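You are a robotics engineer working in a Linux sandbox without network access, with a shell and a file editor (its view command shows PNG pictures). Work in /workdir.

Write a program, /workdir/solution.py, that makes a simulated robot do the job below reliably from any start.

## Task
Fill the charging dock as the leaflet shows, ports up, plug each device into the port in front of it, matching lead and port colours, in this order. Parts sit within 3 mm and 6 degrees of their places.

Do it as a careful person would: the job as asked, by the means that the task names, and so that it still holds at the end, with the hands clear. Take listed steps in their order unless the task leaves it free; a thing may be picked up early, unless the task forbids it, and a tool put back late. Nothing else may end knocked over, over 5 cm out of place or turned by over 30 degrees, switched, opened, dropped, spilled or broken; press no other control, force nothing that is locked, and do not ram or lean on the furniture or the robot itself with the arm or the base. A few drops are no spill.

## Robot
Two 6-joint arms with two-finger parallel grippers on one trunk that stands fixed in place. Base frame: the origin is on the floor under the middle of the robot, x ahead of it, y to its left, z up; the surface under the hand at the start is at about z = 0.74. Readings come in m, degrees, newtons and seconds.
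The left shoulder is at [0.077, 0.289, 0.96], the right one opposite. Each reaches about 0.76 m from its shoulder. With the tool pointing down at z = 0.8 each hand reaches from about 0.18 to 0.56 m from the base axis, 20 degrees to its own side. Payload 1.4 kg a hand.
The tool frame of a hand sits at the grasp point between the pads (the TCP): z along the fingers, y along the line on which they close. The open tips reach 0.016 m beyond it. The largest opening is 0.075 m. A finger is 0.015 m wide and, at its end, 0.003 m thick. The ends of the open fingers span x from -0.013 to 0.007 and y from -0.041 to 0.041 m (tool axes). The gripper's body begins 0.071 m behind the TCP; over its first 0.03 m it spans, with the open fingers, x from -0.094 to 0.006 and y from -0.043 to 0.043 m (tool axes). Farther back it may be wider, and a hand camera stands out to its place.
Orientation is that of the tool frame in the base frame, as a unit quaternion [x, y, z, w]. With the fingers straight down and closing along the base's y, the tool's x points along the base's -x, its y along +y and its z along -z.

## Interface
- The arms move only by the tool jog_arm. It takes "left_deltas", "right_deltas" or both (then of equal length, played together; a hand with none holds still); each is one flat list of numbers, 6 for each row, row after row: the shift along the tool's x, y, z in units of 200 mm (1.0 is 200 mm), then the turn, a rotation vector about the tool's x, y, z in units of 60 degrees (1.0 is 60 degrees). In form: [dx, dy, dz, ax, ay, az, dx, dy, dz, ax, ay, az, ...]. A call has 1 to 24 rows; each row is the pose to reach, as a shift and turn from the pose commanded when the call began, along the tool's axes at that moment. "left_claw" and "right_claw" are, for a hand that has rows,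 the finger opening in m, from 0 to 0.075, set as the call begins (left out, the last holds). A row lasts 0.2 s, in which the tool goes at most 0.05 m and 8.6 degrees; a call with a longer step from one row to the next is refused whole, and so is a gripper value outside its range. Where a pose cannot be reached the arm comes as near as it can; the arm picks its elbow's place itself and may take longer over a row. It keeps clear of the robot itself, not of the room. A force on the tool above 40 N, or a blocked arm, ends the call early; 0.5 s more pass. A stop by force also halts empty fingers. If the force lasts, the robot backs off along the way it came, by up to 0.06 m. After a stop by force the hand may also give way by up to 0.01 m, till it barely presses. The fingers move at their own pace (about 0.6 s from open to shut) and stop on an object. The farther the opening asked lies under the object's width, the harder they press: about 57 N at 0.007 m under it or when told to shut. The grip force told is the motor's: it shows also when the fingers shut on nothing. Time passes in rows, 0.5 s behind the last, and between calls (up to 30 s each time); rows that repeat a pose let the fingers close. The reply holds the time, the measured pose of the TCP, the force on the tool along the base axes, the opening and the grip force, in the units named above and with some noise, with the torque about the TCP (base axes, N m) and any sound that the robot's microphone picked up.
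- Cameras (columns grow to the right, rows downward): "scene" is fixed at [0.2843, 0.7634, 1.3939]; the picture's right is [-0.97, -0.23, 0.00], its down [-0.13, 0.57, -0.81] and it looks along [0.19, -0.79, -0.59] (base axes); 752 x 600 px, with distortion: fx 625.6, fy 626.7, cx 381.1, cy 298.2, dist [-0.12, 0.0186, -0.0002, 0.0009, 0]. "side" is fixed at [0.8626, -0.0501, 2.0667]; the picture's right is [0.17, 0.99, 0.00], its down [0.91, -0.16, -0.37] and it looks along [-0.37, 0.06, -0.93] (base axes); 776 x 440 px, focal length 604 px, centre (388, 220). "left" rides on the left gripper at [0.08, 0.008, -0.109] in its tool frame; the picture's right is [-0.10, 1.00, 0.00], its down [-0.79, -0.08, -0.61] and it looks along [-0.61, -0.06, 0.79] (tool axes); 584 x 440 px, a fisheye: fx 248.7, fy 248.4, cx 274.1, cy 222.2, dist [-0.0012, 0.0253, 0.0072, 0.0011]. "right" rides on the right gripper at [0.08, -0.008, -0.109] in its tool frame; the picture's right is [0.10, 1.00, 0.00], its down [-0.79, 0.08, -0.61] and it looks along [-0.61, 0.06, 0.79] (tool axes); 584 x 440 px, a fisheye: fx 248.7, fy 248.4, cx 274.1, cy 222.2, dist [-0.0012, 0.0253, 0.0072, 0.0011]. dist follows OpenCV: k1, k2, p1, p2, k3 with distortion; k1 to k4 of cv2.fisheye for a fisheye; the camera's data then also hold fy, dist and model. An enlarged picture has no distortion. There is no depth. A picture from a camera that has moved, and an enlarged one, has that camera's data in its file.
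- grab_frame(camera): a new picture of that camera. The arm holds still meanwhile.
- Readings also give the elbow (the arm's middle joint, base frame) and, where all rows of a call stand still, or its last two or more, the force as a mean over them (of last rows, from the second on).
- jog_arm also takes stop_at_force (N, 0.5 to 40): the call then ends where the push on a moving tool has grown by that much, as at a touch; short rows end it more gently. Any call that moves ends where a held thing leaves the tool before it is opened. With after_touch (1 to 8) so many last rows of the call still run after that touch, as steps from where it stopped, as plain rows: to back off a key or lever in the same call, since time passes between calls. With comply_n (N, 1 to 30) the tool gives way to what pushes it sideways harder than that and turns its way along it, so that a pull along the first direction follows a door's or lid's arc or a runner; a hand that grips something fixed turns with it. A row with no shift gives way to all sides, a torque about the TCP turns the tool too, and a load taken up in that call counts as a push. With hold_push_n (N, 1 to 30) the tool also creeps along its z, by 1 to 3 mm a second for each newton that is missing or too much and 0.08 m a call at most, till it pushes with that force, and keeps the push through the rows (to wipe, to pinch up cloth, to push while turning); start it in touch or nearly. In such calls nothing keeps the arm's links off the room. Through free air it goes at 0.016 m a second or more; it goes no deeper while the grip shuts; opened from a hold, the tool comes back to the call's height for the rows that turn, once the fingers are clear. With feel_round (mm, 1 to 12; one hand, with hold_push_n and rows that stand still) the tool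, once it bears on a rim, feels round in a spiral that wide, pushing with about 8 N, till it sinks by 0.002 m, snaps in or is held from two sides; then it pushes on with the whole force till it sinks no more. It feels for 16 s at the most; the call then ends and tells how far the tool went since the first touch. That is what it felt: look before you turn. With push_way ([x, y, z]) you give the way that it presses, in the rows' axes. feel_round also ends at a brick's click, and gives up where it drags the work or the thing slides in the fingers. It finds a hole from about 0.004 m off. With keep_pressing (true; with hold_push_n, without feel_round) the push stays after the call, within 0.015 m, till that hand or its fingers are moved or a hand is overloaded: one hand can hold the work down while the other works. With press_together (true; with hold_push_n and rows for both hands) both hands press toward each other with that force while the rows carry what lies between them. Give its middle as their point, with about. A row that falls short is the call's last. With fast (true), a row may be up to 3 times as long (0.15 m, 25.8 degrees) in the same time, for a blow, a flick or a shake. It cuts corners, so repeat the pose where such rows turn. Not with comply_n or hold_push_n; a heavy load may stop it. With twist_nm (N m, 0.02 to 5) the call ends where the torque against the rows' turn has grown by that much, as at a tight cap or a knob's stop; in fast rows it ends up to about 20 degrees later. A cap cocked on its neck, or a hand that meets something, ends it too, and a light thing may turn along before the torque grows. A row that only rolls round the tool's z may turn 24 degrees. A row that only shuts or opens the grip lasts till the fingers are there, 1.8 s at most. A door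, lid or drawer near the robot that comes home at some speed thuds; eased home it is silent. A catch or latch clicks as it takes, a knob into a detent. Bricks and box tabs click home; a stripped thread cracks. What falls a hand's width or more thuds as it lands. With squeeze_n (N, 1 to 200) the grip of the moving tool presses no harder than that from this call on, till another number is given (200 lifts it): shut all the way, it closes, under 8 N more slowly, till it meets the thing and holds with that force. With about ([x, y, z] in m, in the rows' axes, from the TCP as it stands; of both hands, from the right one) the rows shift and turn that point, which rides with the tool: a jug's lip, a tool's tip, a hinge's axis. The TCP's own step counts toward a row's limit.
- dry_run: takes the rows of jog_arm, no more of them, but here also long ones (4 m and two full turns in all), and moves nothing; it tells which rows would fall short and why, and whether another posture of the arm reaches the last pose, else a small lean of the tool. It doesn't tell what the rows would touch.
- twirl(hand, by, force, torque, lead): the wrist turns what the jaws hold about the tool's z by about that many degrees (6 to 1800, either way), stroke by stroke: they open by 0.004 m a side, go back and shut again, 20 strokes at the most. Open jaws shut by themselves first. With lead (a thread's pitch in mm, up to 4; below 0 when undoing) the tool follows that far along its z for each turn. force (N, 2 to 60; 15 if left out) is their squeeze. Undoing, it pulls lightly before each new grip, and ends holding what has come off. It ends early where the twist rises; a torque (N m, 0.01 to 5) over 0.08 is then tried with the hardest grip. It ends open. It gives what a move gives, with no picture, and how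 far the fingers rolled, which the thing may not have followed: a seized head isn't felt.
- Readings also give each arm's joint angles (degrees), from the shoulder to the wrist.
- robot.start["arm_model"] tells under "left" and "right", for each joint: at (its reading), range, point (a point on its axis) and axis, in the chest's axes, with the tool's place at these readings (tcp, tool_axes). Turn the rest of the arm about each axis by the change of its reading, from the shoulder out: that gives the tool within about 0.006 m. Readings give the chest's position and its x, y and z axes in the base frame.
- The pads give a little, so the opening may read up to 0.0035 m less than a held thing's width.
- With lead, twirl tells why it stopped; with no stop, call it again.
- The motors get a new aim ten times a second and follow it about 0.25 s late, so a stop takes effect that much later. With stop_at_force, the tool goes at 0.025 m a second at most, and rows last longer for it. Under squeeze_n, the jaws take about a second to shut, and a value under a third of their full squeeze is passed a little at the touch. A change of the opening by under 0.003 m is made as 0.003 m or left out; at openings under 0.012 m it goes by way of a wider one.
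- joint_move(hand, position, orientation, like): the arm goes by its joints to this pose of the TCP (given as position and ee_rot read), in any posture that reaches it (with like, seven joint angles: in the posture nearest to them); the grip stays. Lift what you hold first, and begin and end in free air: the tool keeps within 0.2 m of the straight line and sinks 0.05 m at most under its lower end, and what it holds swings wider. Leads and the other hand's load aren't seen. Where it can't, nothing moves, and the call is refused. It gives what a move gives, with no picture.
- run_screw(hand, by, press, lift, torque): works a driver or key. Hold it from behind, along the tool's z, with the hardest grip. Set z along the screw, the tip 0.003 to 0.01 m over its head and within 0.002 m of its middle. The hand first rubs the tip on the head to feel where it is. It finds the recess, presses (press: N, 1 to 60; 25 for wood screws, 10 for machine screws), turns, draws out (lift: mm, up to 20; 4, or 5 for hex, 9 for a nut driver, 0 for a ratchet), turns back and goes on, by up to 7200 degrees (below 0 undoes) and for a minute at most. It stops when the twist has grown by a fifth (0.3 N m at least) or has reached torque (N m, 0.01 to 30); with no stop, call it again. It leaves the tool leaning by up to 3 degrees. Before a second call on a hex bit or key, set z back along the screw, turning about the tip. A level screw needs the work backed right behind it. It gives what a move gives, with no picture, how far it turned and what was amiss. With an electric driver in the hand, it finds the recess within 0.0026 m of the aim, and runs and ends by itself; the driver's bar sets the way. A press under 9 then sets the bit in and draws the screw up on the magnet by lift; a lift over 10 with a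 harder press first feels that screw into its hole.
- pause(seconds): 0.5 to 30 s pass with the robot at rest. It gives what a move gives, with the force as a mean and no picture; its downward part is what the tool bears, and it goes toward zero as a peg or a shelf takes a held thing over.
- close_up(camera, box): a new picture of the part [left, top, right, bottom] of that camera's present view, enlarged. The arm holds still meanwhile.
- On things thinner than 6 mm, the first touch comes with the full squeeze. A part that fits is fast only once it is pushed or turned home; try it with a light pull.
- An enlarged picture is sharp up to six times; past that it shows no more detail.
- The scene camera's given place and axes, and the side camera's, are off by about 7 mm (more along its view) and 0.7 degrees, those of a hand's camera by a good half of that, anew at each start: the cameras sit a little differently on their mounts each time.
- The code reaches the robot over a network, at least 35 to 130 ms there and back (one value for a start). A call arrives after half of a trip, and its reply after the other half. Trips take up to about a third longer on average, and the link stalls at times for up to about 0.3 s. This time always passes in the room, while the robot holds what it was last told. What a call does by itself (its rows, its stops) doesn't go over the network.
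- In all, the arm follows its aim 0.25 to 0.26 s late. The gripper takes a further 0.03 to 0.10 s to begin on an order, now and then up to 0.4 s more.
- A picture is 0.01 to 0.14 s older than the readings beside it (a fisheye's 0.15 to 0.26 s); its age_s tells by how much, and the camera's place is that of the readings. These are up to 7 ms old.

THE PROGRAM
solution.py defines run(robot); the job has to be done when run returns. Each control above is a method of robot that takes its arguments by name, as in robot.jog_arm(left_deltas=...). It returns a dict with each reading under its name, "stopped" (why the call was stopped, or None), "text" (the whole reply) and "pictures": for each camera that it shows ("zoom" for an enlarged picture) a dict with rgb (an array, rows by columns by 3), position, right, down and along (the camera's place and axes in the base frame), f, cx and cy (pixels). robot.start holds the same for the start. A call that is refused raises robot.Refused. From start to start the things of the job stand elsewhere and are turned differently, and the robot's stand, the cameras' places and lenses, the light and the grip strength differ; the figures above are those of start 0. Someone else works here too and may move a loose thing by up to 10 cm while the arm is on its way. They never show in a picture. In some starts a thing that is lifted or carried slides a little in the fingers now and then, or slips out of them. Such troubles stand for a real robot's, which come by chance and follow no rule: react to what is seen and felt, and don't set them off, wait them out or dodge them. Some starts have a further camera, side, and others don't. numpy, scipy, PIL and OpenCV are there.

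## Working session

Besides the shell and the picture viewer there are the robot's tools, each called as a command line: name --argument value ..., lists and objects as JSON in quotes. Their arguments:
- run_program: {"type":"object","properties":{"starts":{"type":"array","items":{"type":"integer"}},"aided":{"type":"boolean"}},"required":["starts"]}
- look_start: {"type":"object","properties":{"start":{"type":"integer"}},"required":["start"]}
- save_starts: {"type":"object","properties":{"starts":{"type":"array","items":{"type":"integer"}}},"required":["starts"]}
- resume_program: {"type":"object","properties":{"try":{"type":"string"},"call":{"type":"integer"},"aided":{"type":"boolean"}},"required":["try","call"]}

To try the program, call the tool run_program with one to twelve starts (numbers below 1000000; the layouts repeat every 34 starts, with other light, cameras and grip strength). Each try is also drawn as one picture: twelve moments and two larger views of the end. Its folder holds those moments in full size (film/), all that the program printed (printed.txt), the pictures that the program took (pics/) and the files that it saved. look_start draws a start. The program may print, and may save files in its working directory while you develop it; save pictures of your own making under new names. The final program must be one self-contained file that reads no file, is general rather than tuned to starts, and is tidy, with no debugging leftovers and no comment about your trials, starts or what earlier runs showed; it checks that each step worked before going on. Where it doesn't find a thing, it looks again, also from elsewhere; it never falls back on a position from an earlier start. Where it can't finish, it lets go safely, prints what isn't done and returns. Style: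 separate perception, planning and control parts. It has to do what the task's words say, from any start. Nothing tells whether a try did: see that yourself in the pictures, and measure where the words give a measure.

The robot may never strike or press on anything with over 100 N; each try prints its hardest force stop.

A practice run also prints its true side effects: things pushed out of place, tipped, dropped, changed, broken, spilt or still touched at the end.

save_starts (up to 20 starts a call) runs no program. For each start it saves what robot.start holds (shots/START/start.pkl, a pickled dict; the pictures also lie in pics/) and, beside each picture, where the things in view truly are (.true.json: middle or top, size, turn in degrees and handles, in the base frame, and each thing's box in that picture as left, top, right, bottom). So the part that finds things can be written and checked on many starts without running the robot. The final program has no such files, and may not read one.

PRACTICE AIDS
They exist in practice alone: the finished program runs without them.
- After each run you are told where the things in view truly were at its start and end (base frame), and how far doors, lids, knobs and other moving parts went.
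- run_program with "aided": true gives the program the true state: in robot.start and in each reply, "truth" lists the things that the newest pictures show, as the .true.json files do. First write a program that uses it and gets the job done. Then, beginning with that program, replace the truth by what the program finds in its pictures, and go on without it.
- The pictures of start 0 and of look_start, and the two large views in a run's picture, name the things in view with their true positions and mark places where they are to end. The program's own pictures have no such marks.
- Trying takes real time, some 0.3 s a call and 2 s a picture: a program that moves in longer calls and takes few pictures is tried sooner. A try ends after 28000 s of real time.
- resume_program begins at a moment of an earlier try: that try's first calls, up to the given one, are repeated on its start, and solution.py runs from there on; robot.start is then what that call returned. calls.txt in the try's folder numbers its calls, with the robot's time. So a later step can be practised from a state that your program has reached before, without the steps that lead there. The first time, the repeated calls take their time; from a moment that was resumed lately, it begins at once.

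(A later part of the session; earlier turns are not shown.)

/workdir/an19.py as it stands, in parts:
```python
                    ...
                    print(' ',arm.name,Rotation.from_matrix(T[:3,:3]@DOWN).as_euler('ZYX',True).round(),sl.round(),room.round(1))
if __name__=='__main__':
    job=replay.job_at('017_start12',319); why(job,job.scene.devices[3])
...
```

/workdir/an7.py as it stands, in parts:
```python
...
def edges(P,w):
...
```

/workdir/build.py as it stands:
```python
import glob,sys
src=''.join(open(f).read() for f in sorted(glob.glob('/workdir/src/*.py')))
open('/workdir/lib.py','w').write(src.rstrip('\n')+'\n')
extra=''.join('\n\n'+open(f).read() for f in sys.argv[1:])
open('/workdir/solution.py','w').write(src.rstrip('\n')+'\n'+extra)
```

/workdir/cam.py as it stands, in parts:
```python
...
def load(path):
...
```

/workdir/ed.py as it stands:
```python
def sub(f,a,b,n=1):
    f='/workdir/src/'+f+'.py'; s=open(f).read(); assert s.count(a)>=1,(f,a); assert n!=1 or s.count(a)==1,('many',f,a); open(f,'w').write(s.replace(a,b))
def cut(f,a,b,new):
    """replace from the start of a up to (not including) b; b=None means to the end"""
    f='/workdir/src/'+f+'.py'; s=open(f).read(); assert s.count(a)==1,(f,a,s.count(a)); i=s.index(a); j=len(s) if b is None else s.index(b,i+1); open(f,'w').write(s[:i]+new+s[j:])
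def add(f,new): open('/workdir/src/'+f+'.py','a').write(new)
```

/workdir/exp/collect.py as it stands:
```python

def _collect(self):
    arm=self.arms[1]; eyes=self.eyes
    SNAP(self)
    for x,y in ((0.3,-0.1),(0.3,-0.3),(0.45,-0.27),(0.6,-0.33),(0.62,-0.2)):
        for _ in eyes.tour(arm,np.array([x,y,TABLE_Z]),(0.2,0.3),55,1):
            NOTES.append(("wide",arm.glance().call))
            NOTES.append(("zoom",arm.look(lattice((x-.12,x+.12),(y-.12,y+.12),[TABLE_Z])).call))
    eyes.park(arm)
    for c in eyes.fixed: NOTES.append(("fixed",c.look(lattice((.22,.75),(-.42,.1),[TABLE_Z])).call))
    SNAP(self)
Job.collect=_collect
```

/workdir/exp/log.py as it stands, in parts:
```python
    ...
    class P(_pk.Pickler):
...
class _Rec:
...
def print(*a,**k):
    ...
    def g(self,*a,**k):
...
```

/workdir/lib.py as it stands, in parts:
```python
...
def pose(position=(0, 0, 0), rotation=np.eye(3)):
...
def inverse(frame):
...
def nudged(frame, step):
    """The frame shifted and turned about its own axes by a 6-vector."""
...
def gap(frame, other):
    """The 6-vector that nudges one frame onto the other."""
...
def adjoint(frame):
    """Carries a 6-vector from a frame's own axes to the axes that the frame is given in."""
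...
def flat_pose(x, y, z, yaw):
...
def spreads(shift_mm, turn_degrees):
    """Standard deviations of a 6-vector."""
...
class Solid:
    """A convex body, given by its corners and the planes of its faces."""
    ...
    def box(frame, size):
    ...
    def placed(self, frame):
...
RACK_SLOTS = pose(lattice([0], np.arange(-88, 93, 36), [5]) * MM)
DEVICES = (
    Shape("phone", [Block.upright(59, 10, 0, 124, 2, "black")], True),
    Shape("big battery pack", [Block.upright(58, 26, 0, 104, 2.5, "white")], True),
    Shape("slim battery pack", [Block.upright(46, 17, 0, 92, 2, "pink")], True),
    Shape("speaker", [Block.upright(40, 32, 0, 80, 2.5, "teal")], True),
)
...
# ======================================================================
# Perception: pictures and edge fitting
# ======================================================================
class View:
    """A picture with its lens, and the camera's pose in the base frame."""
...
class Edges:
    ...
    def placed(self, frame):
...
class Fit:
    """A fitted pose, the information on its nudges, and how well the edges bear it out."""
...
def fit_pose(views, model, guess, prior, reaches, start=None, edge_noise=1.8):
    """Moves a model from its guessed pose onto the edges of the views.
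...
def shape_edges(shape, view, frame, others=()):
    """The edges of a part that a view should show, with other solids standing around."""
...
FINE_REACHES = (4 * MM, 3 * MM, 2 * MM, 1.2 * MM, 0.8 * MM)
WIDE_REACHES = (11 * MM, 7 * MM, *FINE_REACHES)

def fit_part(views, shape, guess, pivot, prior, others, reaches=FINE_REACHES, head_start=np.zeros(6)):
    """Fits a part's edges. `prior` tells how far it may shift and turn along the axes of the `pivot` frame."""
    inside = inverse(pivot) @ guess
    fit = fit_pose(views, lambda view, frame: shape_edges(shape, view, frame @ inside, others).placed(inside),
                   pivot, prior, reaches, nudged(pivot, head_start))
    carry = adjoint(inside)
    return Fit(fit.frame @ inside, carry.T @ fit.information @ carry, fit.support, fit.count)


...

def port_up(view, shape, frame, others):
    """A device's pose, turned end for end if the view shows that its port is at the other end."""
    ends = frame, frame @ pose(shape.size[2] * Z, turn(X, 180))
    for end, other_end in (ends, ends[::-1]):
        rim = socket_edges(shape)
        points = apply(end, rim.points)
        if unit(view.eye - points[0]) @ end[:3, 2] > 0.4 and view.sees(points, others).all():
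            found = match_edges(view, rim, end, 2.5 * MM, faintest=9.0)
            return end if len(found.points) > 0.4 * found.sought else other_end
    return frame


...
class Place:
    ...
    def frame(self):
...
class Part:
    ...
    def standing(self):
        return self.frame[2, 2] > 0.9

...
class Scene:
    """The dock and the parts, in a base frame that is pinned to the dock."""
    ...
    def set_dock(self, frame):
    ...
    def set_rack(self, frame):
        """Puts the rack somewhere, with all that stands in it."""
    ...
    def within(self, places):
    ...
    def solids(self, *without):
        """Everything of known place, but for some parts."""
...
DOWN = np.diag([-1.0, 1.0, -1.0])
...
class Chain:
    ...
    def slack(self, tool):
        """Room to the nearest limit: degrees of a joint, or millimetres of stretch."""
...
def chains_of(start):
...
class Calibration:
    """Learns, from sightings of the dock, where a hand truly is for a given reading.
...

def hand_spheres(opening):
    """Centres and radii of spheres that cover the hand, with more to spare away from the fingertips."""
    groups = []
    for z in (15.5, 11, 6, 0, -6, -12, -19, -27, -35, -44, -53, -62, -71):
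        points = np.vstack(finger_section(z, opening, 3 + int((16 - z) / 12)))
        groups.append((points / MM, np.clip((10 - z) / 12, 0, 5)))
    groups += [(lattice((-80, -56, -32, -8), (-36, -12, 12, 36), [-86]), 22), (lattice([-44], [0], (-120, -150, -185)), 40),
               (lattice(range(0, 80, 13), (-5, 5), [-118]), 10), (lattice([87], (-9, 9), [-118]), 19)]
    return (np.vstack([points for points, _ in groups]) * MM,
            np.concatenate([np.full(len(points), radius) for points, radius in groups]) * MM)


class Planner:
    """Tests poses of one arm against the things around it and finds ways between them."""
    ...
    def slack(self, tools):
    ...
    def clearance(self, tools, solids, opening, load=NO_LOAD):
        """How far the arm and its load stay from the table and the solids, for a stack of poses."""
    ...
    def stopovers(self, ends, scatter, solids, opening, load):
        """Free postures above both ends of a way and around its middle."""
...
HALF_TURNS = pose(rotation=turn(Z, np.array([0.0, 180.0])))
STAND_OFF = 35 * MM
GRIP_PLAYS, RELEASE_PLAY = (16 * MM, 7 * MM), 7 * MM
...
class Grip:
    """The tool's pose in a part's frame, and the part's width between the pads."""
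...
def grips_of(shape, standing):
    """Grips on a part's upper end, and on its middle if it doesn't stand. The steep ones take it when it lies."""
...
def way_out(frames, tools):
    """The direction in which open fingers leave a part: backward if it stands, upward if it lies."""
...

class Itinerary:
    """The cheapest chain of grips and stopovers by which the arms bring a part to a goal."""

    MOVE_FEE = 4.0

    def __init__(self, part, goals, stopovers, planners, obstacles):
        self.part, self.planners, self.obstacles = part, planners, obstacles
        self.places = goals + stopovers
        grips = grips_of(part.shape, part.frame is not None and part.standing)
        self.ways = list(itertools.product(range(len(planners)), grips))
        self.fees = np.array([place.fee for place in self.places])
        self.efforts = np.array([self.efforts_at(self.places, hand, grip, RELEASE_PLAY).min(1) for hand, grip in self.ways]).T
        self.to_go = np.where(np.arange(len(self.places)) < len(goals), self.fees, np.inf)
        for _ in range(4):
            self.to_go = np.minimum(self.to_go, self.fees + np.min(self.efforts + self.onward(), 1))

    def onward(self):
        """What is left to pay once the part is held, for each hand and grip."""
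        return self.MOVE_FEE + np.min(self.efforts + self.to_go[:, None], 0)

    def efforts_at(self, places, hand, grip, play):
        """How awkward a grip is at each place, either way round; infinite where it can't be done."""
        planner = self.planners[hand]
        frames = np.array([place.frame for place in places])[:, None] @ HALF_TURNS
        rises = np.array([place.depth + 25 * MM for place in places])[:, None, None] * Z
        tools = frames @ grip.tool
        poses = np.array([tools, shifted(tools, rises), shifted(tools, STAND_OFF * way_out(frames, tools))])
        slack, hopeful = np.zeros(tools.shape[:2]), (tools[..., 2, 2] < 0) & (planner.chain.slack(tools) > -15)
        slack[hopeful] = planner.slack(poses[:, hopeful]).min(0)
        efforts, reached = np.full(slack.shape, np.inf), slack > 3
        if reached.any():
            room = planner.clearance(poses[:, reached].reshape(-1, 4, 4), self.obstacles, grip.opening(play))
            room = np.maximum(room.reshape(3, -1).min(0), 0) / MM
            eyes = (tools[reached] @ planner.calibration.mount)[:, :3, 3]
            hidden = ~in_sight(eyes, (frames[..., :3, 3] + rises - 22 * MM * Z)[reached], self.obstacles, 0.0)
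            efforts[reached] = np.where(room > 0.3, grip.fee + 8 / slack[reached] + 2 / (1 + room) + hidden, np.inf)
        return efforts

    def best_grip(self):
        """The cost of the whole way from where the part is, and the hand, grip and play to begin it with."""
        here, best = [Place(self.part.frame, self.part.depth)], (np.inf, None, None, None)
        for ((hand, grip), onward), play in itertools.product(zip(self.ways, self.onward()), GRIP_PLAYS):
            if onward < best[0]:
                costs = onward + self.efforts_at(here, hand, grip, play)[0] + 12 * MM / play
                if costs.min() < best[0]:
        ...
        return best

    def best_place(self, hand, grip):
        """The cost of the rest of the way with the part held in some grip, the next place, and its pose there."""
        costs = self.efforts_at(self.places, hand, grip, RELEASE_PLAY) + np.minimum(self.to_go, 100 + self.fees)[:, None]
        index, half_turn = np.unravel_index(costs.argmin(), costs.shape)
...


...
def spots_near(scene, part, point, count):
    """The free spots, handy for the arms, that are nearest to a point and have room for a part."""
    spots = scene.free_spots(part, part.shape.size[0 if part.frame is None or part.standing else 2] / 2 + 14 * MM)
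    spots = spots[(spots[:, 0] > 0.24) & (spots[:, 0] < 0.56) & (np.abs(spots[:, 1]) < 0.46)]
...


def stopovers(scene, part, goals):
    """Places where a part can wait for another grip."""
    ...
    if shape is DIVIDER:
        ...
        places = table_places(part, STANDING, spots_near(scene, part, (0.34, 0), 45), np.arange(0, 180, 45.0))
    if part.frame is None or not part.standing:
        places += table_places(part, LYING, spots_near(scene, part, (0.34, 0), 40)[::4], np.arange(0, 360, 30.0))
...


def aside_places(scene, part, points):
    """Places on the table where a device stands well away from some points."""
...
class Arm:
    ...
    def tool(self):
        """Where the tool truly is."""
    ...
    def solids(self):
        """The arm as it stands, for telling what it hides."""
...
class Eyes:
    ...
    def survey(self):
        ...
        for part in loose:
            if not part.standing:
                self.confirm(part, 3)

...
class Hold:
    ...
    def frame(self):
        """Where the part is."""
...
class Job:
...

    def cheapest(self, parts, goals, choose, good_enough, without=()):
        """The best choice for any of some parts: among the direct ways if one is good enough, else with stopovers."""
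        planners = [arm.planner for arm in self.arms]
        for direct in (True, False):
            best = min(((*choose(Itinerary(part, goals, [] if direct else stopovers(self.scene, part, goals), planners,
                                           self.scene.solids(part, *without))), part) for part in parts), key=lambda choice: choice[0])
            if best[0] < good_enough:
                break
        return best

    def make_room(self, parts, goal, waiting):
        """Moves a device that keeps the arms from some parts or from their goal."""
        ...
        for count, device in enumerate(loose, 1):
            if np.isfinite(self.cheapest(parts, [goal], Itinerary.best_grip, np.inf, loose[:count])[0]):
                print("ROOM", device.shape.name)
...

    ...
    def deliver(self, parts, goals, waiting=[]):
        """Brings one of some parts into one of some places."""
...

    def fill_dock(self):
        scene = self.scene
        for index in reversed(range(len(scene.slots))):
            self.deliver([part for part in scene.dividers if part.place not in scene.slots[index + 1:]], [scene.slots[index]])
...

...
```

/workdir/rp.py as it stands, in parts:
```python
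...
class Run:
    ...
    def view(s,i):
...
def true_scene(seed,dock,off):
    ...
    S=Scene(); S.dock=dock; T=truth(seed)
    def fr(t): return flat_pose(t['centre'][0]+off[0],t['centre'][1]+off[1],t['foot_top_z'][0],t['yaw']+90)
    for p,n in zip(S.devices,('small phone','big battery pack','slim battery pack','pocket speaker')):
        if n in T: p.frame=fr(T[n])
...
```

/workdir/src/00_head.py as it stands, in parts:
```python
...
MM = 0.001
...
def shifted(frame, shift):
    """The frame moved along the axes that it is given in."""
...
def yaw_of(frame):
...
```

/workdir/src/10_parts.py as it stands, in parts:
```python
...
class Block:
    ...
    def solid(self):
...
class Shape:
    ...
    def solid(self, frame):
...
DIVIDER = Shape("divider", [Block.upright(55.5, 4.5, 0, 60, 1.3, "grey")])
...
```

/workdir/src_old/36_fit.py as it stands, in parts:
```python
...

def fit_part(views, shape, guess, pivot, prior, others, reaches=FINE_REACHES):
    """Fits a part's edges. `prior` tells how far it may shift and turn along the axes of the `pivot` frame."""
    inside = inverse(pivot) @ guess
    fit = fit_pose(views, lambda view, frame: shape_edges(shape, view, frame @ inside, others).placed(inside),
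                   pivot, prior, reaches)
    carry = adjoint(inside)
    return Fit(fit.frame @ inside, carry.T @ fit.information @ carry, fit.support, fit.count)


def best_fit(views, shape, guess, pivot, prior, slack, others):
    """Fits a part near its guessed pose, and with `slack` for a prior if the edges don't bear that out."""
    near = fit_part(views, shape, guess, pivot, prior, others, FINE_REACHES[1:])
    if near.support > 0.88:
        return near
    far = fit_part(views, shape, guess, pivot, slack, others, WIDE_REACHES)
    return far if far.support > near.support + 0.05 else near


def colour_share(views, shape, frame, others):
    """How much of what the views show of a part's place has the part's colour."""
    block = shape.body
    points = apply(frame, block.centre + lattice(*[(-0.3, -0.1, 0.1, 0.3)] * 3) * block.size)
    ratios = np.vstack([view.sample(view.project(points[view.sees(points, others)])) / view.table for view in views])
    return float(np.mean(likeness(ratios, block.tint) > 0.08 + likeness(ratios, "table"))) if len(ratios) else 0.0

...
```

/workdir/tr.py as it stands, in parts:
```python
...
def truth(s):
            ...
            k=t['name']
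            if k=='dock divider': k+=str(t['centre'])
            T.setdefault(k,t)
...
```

View /workdir/pics/a.png

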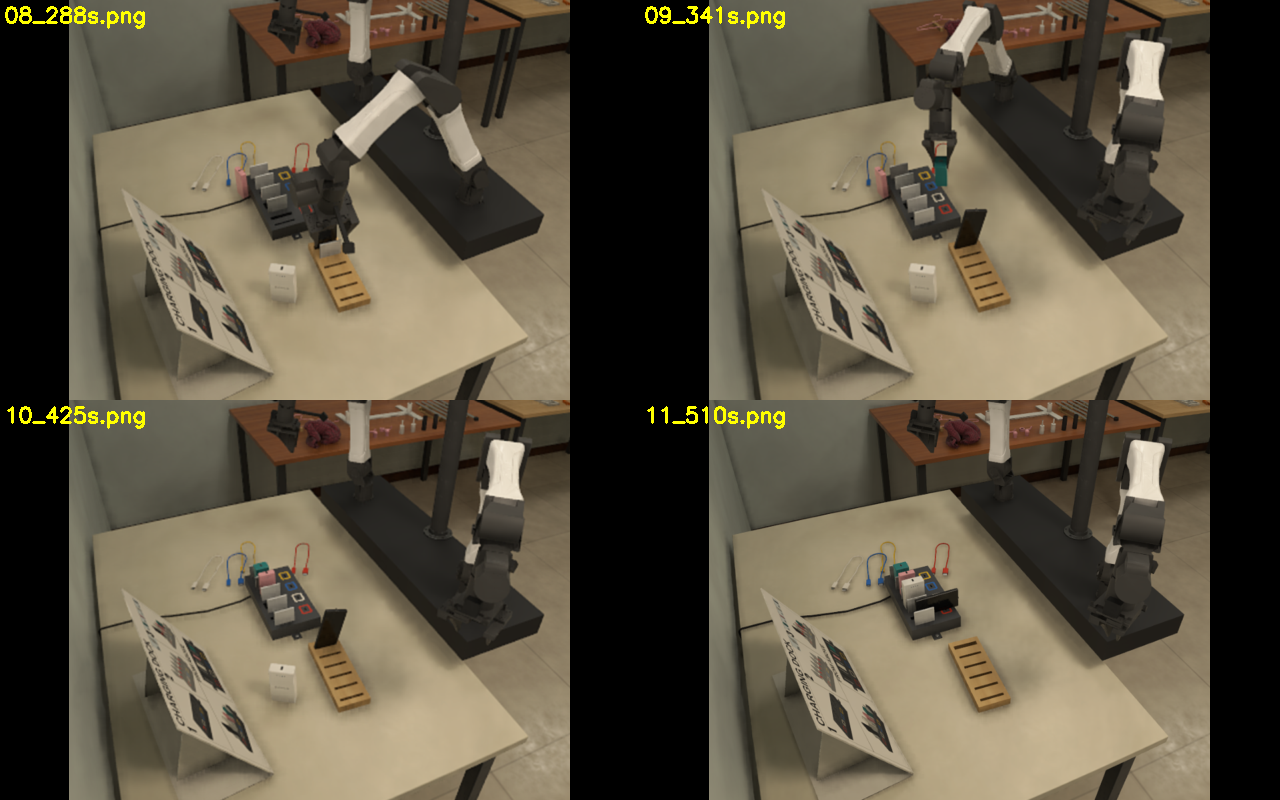

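```bash
cd /workdir && python3 - <<'E'
from ed import *
sub('54_plan','''def hand_spheres(opening):
    """Centres and radii of spheres that cover the hand, with more to spare away from the fingertips."""
    groups = []
    for z in (15.5, 11, 6, 0, -6, -12, -19, -27, -35, -44, -53, -62, -71):
''','''def hand_spheres(openings):
    """Centres and radii of spheres that cover the hand at one or more openings, with least to spare at the fingertips."""
    groups = []
    for z, opening in itertools.product((15.5, 11, 6, 0, -6, -12, -19, -27, -35, -44, -53, -62, -71), np.ravel(openings)):
''')
sub('56_grip','self.obstacles, grip.opening(play))','self.obstacles, (grip.width, grip.opening(play)))')
cut('36_fit','def fit_part','def port_up','''def fit_part(views, shape, guess, pivot, prior, others, reaches=FINE_REACHES):
    """Fits a part's edges. `prior` tells how far it may shift and turn along the axes of the `pivot` frame."""
    inside = inverse(pivot) @ guess
    fit = fit_pose(views, lambda view, frame: shape_edges(shape, view, frame @ inside, others).placed(inside),
                   pivot, prior, reaches)
    carry = adjoint(inside)
    return Fit(fit.frame @ inside, carry.T @ fit.information @ carry, fit.support, fit.count)


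def best_fit(views, shape, guess, pivot, prior, slack, others):
    """Fits a part near its guessed pose. While the edges don't bear that out, climbs on in steps as long as `slack`."""
    best, inside = fit_part(views, shape, guess, pivot, prior, others, FINE_REACHES[1:]), inverse(pivot) @ guess
    to_beat = best.support + 0.07
    for attempt, step in enumerate(np.random.default_rng(0).normal(size=(20, 6)) * slack):
        if best.support > 0.86:
            break
        start = nudged(best.frame @ inverse(inside), step * (attempt > 0))
        fit = fit_part(views, shape, start @ inside, start, slack, others, WIDE_REACHES[min(attempt, 1):])
        if fit.support > to_beat and fit.count > 0.9 * best.count:
            best, to_beat = fit, fit.support + 0.03
    return best


''')
E
python3 build.py exp/collect.py exp/log.py && cat > an20.py <<'E'
from rp import *
from lib import *
import time
r=Run('017_start1')
N={n[1]:n for n in r.notes if n[0]=='fit'}
ph=DEVICES[0]
for calls in ([272],[279,280,281],[284],[286]):
    V=[r.view(c) for c in calls]; g=N[calls[0]][3]; t0=time.time()
    if calls==[272]: f=best_fit(V,ph,g,g@pose(.008*Z),spreads([.6,.6,.4],[2.5,1,1]),spreads([1,1,3],[4,5,2]),[Solid.box(g@pose((0,0,.0055)),(.08,.08,.02))])
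    else: f=best_fit(V,ph,g,g@pose(.11*Z),spreads([1.5,.4,1.5],[.8,2,.8]),spreads([4,.5,4],[1,9,1]),[])
    print(calls,round(f.support,2),f.count,gap(g,f.frame)*U,round(time.time()-t0,1), np.allclose(port_up(V[0],ph,f.frame,[]),f.frame))
E
python3 an20.py; cat > an15.py <<'E'
from rp import *
from lib import *
from tr import *
import time,sys,lib
D=pickle.load(open('docks.pkl','rb'))
lib.print=lambda *a,**k:None
def planners(s):
    st=start(s); C=chains_of(st); P=[]
    for h in C:
        K=Calibration(C[h],inverse(C[h].tool)@View(st['pictures'][h]).told); P.append(Planner(C[h],K))
    return P
def scene(s):
    from lib import Scene
    d=D[s]; S=Scene(); S.set_dock(flat_pose(d[0],d[1],.776,d[3])); T=truth(s)
    for p,n in zip(S.devices,('small phone','big battery pack','slim battery pack','pocket speaker')):
        t=T.get(n)
        p.frame=flat_pose(*t['centre'][:2],t['foot_top_z'][0],t['yaw']+90) if t else flat_pose(.3,.5,.74,0)
    F=S.devices[0].frame
    ds=[t for n,t in T.items() if n.startswith('dock div')]
    if ds and (np.array(ds[0]['centre'])-F[:3,3])@F[:3,1]<0: F=F@HALF_TURNS[1]
    S.set_rack(F@inverse(RACK_SLOTS[0])); S.surveyed=True
    S.bare[:]=S.cells[...,1]>d[1]-.1
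    return S
def desc(g):
    R=g.tool[:3,:3]; return f"{'E' if abs(R[0,1])>.5 else ''}{np.degrees(np.arctan2(R[2,0],-R[2,2])):.0f}"
class A: pass
class H:
    def __init__(s,S): s.S=S; s.hold=None; s.out=[]
    def pick(s,arm,part,grip,play): s.hold=Hold(arm,part,grip); part.frame=part.place=None; s.out.append(f"{part.shape.name[:2]}{arm.name[0]}{desc(grip)}")
    def put(s,place,frame): s.hold.part.frame,s.hold.part.place=frame,place; s.hold=None; s.out[-1]+='' if place in s.S.slots+s.S.pockets else '>'
if __name__=='__main__':
  for s in range(int(sys.argv[1]),34,2):
    t0=time.time(); J=Job.__new__(Job); J.scene=scene(s); J.hands=H(J.scene); J.arms=[]
    for n,p in zip('LR',planners(s)): a=A(); a.name=n; a.planner=p; J.arms.append(a)
    try: J.fill_dock()
    except Setback as e: J.hands.out.append('FAIL '+str(e))
    print(s,*J.hands.out,int(time.time()-t0),flush=True)
E
(OMP_NUM_THREADS=1 timeout 560 python3 an15.py 0 > /tmp/a0 2>&1 & OMP_NUM_THREADS=1 timeout 560 python3 an15.py 1 > /tmp/a1 2>&1; wait); sort -n /tmp/a0 /tmp/a1
```

```text
[272] 0.76 65 [ -3.26  -1.33   4.02  -0.82 -11.13   0.01] 0.7 True
[279, 280, 281] 0.4 98 [-0.26 -0.06  0.45  0.02  0.23  0.18] 1.9 True
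[284] 0.72 66 [ 0.01  0.05  0.04  0.09 -0.1   0.04] 0.7 True
[286] 0.78 80 [ 19.53  -0.29   0.61   0.07 -12.73   0.47] 0.7 True
0 diR-53 diL-40 diL-30 diL-20 diLE-40 spL-20> spR-20 slL-40 biL-30 phL-30 56
1 diL-53 diL-40 diL-30 diL-20 diLE-40 spR-40 slRE-30 biL-30 phL-20 24
2 diL-53 diL-30 diL-20 diL-20 diLE-10 spLE-40 slL-30 biL-20 phL-20 21
3 diL-53 diL-40 diL-30 diL-20 diLE-10 spL-20> spR-20 slR-40 biR-20 phL-20 54
4 diR-53 diL-53 diL-40 diL-30 diLE-40> diL-20 spR-20 slRE-30 biL-53 phL-30 35
5 diR-30 diR-30 diR-40 diL-20> diR-30 diLE-40> diR-30 spR-40 slL-20> slR-20 biR-20 phR-30 76
6 diR-20 diR-20 diR-30 diR-40 diRE-10 spL-10> spR-20 slR-30 biR-30 phR-20 51
7 diR-53 diR-53 diL-53 diL-40 diLE-40 spL-30> spR-20 slR-30 biR-20 phR-30 52
8 diL-30 diR-20 diL-30 diR-20 diL-53 diL-40 diLE-10> diL-30 spR-40 slL-53 biRE-30 phL-40 50
9 diL-20 diR-20 diL-20 diR-20 diL-53 diL-30 diLE-40 spRE-40 slR-20 biL-40 phL-40 57
10 diL-53 diL-30 diL-20 diL-20 diLE-40 spL-40 slL-20> slR-20 biL-30 phL-20 54
11 diL-40 diL-30 diL-20 diL-20 diLE-10 spLE-20> spR-20 slRE-40 biL-30 phL-20 67
12 diR-53 diL-40 diR-30 diL-40 diR-30 diL-40 diLE-40> diL-30 phL-40 spLE-40> spR-20 slR-20 biR-30 134
13 diL-20 diR-30 diL-20 diR-30 diL-20 diR-30 diL-30 diLE-40 spR-20 slR-20 biL-40 phL-30 55
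14 diR-53 diL-53 diL-40 diL-30 diLE-40 spR-10 slR-40 biLE-53 phL-30 8
15 diL-30 diR-40 diL-53 diR-20 diL-53 diL-30 diR-30 diLE-40 spL-20> spR-20 slR-20 biR-30 phL-40 96
16 diL-20 diR-30 diL-53 diL-40 diL-30 diLE-40> diL-20 spR-40 slR-40 biR-40 phL-30 38
17 diL-53 diL-40 diL-30 diL-20 diLE-10 spR-40 slLE-40 biL-40 phL-20 7
18 diL-40 diL-30 diL-20 diL-20 diLE-40 spLE-40 slL-30 biL-30 phL-20 22
19 diR-20 diR-40 diL-40 diL-30 diLE-40 spL-20> spR-20 slR-30 biL-40 phL-30 54
20 diL-53 diL-30 diL-20 diL-20 diLE-10 FAIL no way for the speaker 60
21 diL-53 diL-30 diL-20 diL-20 diLE-10 spL-40 slR-20 biR-40 phL-20 8
22 diR-53 diL-53 diL-40 diL-30 diLE-40> diL-20 spR-20 slL-53 biR-20 phL-30 20
```

```bash
cd /workdir && python3 - <<'E'
from ed import *
cut('56_grip','class Itinerary','    def efforts_at','''class Itinerary:
    """The cheapest chain of grips, and of up to `relays` stopovers, by which the arms bring a part to a goal."""

    MOVE_FEE = 4.0

    def __init__(self, part, goals, stopovers, relays, planners, obstacles):
        self.part, self.planners, self.obstacles = part, planners, obstacles
        self.places = goals + stopovers
        self.ways = list(itertools.product(range(len(planners)), grips_of(part.shape, part.standing)))
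        self.fees = np.array([place.fee for place in self.places])
        self.to_go = np.where(np.arange(len(self.places)) < len(goals), self.fees, np.inf)
        self.known_efforts = np.full((len(self.ways), len(self.places)), np.nan)
        for _ in range(relays):
            for way, onward in enumerate([self.onward(way) for way in range(len(self.ways))]):
                better = self.fees + onward < self.to_go
                self.to_go[better] = np.minimum(self.to_go[better], self.fees[better] + self.efforts(way, better) + onward)

    def efforts(self, way, chosen):
        """The efforts of one hand and grip at some of the places."""
        missing = np.flatnonzero(chosen & np.isnan(self.known_efforts[way]))
        if len(missing):
            self.known_efforts[way, missing] = self.efforts_at([self.places[k] for k in missing], *self.ways[way], RELEASE_PLAY).min(1)
        return self.known_efforts[way, chosen]

    def onward(self, way):
        """What is left to pay once the part is held by one hand and grip."""
        useful = np.isfinite(self.to_go)
        return self.MOVE_FEE + np.min(self.efforts(way, useful) + self.to_go[useful], initial=np.inf)

''')
cut('56_grip','        for ((hand, grip), onward), play in','        return best','''        for (way, (hand, grip)), play in itertools.product(enumerate(self.ways), GRIP_PLAYS):
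            costs = self.efforts_at(here, hand, grip, play)[0] + 12 * MM / play
            if costs.min() + self.MOVE_FEE < best[0] and costs.min() + self.onward(way) < best[0]:
                best = costs.min() + self.onward(way), hand, Grip(HALF_TURNS[costs.argmin()] @ grip.tool, grip.width), play
''')
sub('56_grip','''        slack[hopeful] = planner.slack(poses[:, hopeful]).min(0)
''','''        if hopeful.any():
            slack[hopeful] = planner.slack(poses[:, hopeful]).min(0)
''')
sub('40_scene','return self.frame[2, 2] > 0.9','return self.frame is not None and self.frame[2, 2] > 0.9')
sub('58_places','0 if part.frame is None or part.standing else 2','0 if part.standing else 2')
sub('58_places','if part.frame is None or not part.standing:','if not part.standing:')
cut('90_job','    def cheapest','    def make_room','''    def cheapest(self, parts, goals, choose, good_enough, without=()):
        """The best choice for any of some parts, by way of more and more stopovers till one is good enough."""
        planners = [arm.planner for arm in self.arms]
        for relays, limit in ((0, good_enough), (1, 50), (3, 50)):
            best = min(((*choose(Itinerary(part, goals, stopovers(self.scene, part, goals) if relays else [], relays, planners,
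                                           self.scene.solids(part, *without))), part) for part in parts), key=lambda choice: choice[0])
            if best[0] < limit:
                break
        return best

''')
sub('90_job','Itinerary.best_grip, np.inf, loose','Itinerary.best_grip, 50, loose')
sub('56_grip','''        costs = self.efforts_at(self.places, hand, grip, RELEASE_PLAY) + np''','''        costs = self.efforts_at(self.places, hand, grip, RELEASE_PLAY) + np''')
E
python3 build.py exp/collect.py exp/log.py; sed -i 's/for s in range(int(sys.argv\[1\]),34,2):/for s in map(int,sys.argv[1:]):/' an15.py
(OMP_NUM_THREADS=1 timeout 400 python3 an15.py 0 23 25 27 29 31 33 > /tmp/a0 2>&1 & OMP_NUM_THREADS=1 timeout 400 python3 an15.py 24 26 28 30 32 > /tmp/a1 2>&1; wait); sort -n /tmp/a0 /tmp/a1; python3 - <<'E'
from an15 import *
S=scene(20); print(S.dock[:3,3],[(p.shape.name,p.frame[:3,3],yaw_of(p.frame)) for p in S.devices])
E
```

```text
0 diR-53 diL-40 diL-30 diL-20 diLE-40 spL-20> spR-20 slL-40 biL-30 phL-30 16
23 diR-40 diL-53 diL-40 diL-30 diLE-40> diL-20 spL-20> spR-20 slL-53 biL-40 phR-30 23
24 diL-53 diL-40 diL-20 diL-20 diLE-10 spL-40 slL-30 biL-20 phL-20 6
25 diL-53 diL-40 diL-30 diL-20 diLE-40 spR-40 slL-40 biL-30 phL-20 7
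26 diR-40 diR-40 diR-53 diL-40 diLE-40 spL-30> spR-20 slL-20> slR-20 biR-20 phR-30 23
27 diR-53 diL-30 diR-20 diL-30 diR-20 diL-30 diLE-40> diL-20 spL-20> spR-20 slR-10 biR-20 phL-30 31
28 diR-40 diR-53 diL-53 diL-40 diLE-40 spL-20> spR-20 slL-53 biRE-53 phR-40 23
29 diR-53 diL-53 diL-40 diL-30 diLE-40 spL-20> spR-20 slR-30 biR-20 phL-30 17
30 diL-40 diL-30 diL-20 diL-20 diLE-10 spL-40 slL-30 biL-20 phL-20 6
31 diR-40 diL-30 diR-20 diLE-53 diL-40 diLE-40 spL-20> spR-20 slR-20 biR-20 phR-30 24
32 diL-20 diR-30 diL-53 diL-40 diL-30 diLE-40 spR-20 slR-30 biL-40 phL-30 12
33 diL-53 diL-40 diL-30 diL-20 diLE-10 spL-40 slLE-40 biL-30 phL-20 5
[0.48 0.   0.78] [('phone', array([0.34, 0.14, 0.74]), np.float64(-28.0)), ('big battery pack', array([0.55, 0.28, 0.74]), np.float64(-116.00000000000001)), ('slim battery pack', array([0.56, 0.49, 0.74]), np.float64(-76.0)), ('speaker', array([0.65, 0.03, 0.74]), np.float64(106.99999999999999))]
```

```bash
cd /workdir && python3 - <<'E'
from an15 import *
S=scene(20); P=planners(20); part=S.devices[3]
for filled in (0,1):
  if filled:
    for d,pl in zip(S.dividers,S.slots): d.frame=pl.frame; d.place=pl
  obst=S.solids(part)
  for h in (0,1):
    for g in grips_of(part.shape,True):
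        F=part.frame; T=F@g.tool
        poses=np.array([T,shifted(T,(part.depth+.025)*Z),shifted(T,STAND_OFF*way_out(F,T))])
        sl=P[h].slack(poses)
        if sl.min()>-25: print(filled,h,Rotation.from_matrix(T[:3,:3]@DOWN).as_euler('ZYX',True).round(),sl.round(),(P[h].clearance(poses,obst,g.opening(.007))*1000).round(1))
E
```

```text
0 0 [107.  45.  -0.] [-11. -11.  -9.] [23.4 32.  32. ]
0 0 [-163.   45.    0.] [-19. -19. -17.] [14.4 32.  32. ]
0 0 [-163.   25.    0.] [-17. -21. -14.] [32. 32. 32.]
0 0 [-73. -53.  -0.] [-5. -8.  6.] [32. 32. 32.]
0 0 [ 17. -53.   0.] [10.  8. 24.] [17.3 32.  32. ]
0 1 [ 17. -40.  -0.] [-21. -25.  -3.] [32. 32. 32.]
0 1 [ 17. -53.   0.] [27. 25. 52.] [17.3 32.  32. ]
1 0 [107.  45.  -0.] [-11. -11.  -9.] [23.4 32.  32. ]
1 0 [-163.   45.    0.] [-19. -19. -17.] [-24.1  -1.1  -3.2]
1 0 [-163.   25.    0.] [-17. -21. -14.] [12.4 32.  32. ]
1 0 [-73. -53.  -0.] [-5. -8.  6.] [32. 32. 32.]
1 0 [ 17. -53.   0.] [10.  8. 24.] [-9.7  0.7  2.5]
1 1 [ 17. -40.  -0.] [-21. -25.  -3.] [ 8.7 32.  32. ]
1 1 [ 17. -53.   0.] [27. 25. 52.] [-9.7  0.7  2.5]
```

```bash
cd /workdir && python3 - <<'E'
from ed import *
sub('90_job','good_enough, without=()):','good_enough, without=(), extra=[]):')
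sub('90_job','self.scene.solids(part, *without))), part)','self.scene.solids(part, *without) + extra)), part)')
sub('90_job','''    def fill_dock(self):
        scene = self.scene
''','''    def fetch_early(self):
        """Brings closer any device that the dividers would cut off."""
        scene = self.scene
        fence = [DIVIDER.solid(slot.frame) for slot in scene.slots]
        for device, pocket in zip(scene.devices, scene.pockets):
            if not device.depth and np.isinf(self.cheapest([device], [pocket], Itinerary.best_grip, 50, scene.devices, fence)[0]):
                print("EARLY", device.shape.name)
                self.deliver([device], aside_places(scene, device, [scene.dock[:3, 3], scene.rack.middle]))

    def fill_dock(self):
        scene = self.scene
        if not scene.within(scene.slots):
            self.fetch_early()
''')
E
python3 build.py exp/collect.py exp/log.py; (OMP_NUM_THREADS=1 timeout 400 python3 an15.py 20 > /tmp/a0 2>&1 & OMP_NUM_THREADS=1 timeout 400 python3 an15.py 12 15 > /tmp/a1 2>&1; wait); sort -n /tmp/a0 /tmp/a1
```

```text
12 diR-53 diL-40 diR-30 diL-40 diR-30 diL-40 diLE-40> diL-30 phL-40 spLE-40> spR-20 slR-20 biR-30 52
15 diL-30 diR-40 diL-53 diR-20 diL-53 diL-30 diR-30 diLE-40 spL-20> spR-20 slR-20 biR-30 phL-40 39
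20 spRE-53> diL-53 diL-30 diL-20 diL-20 diLE-10 spRE-20 slLE-40 biL-20 phL-20 37
```

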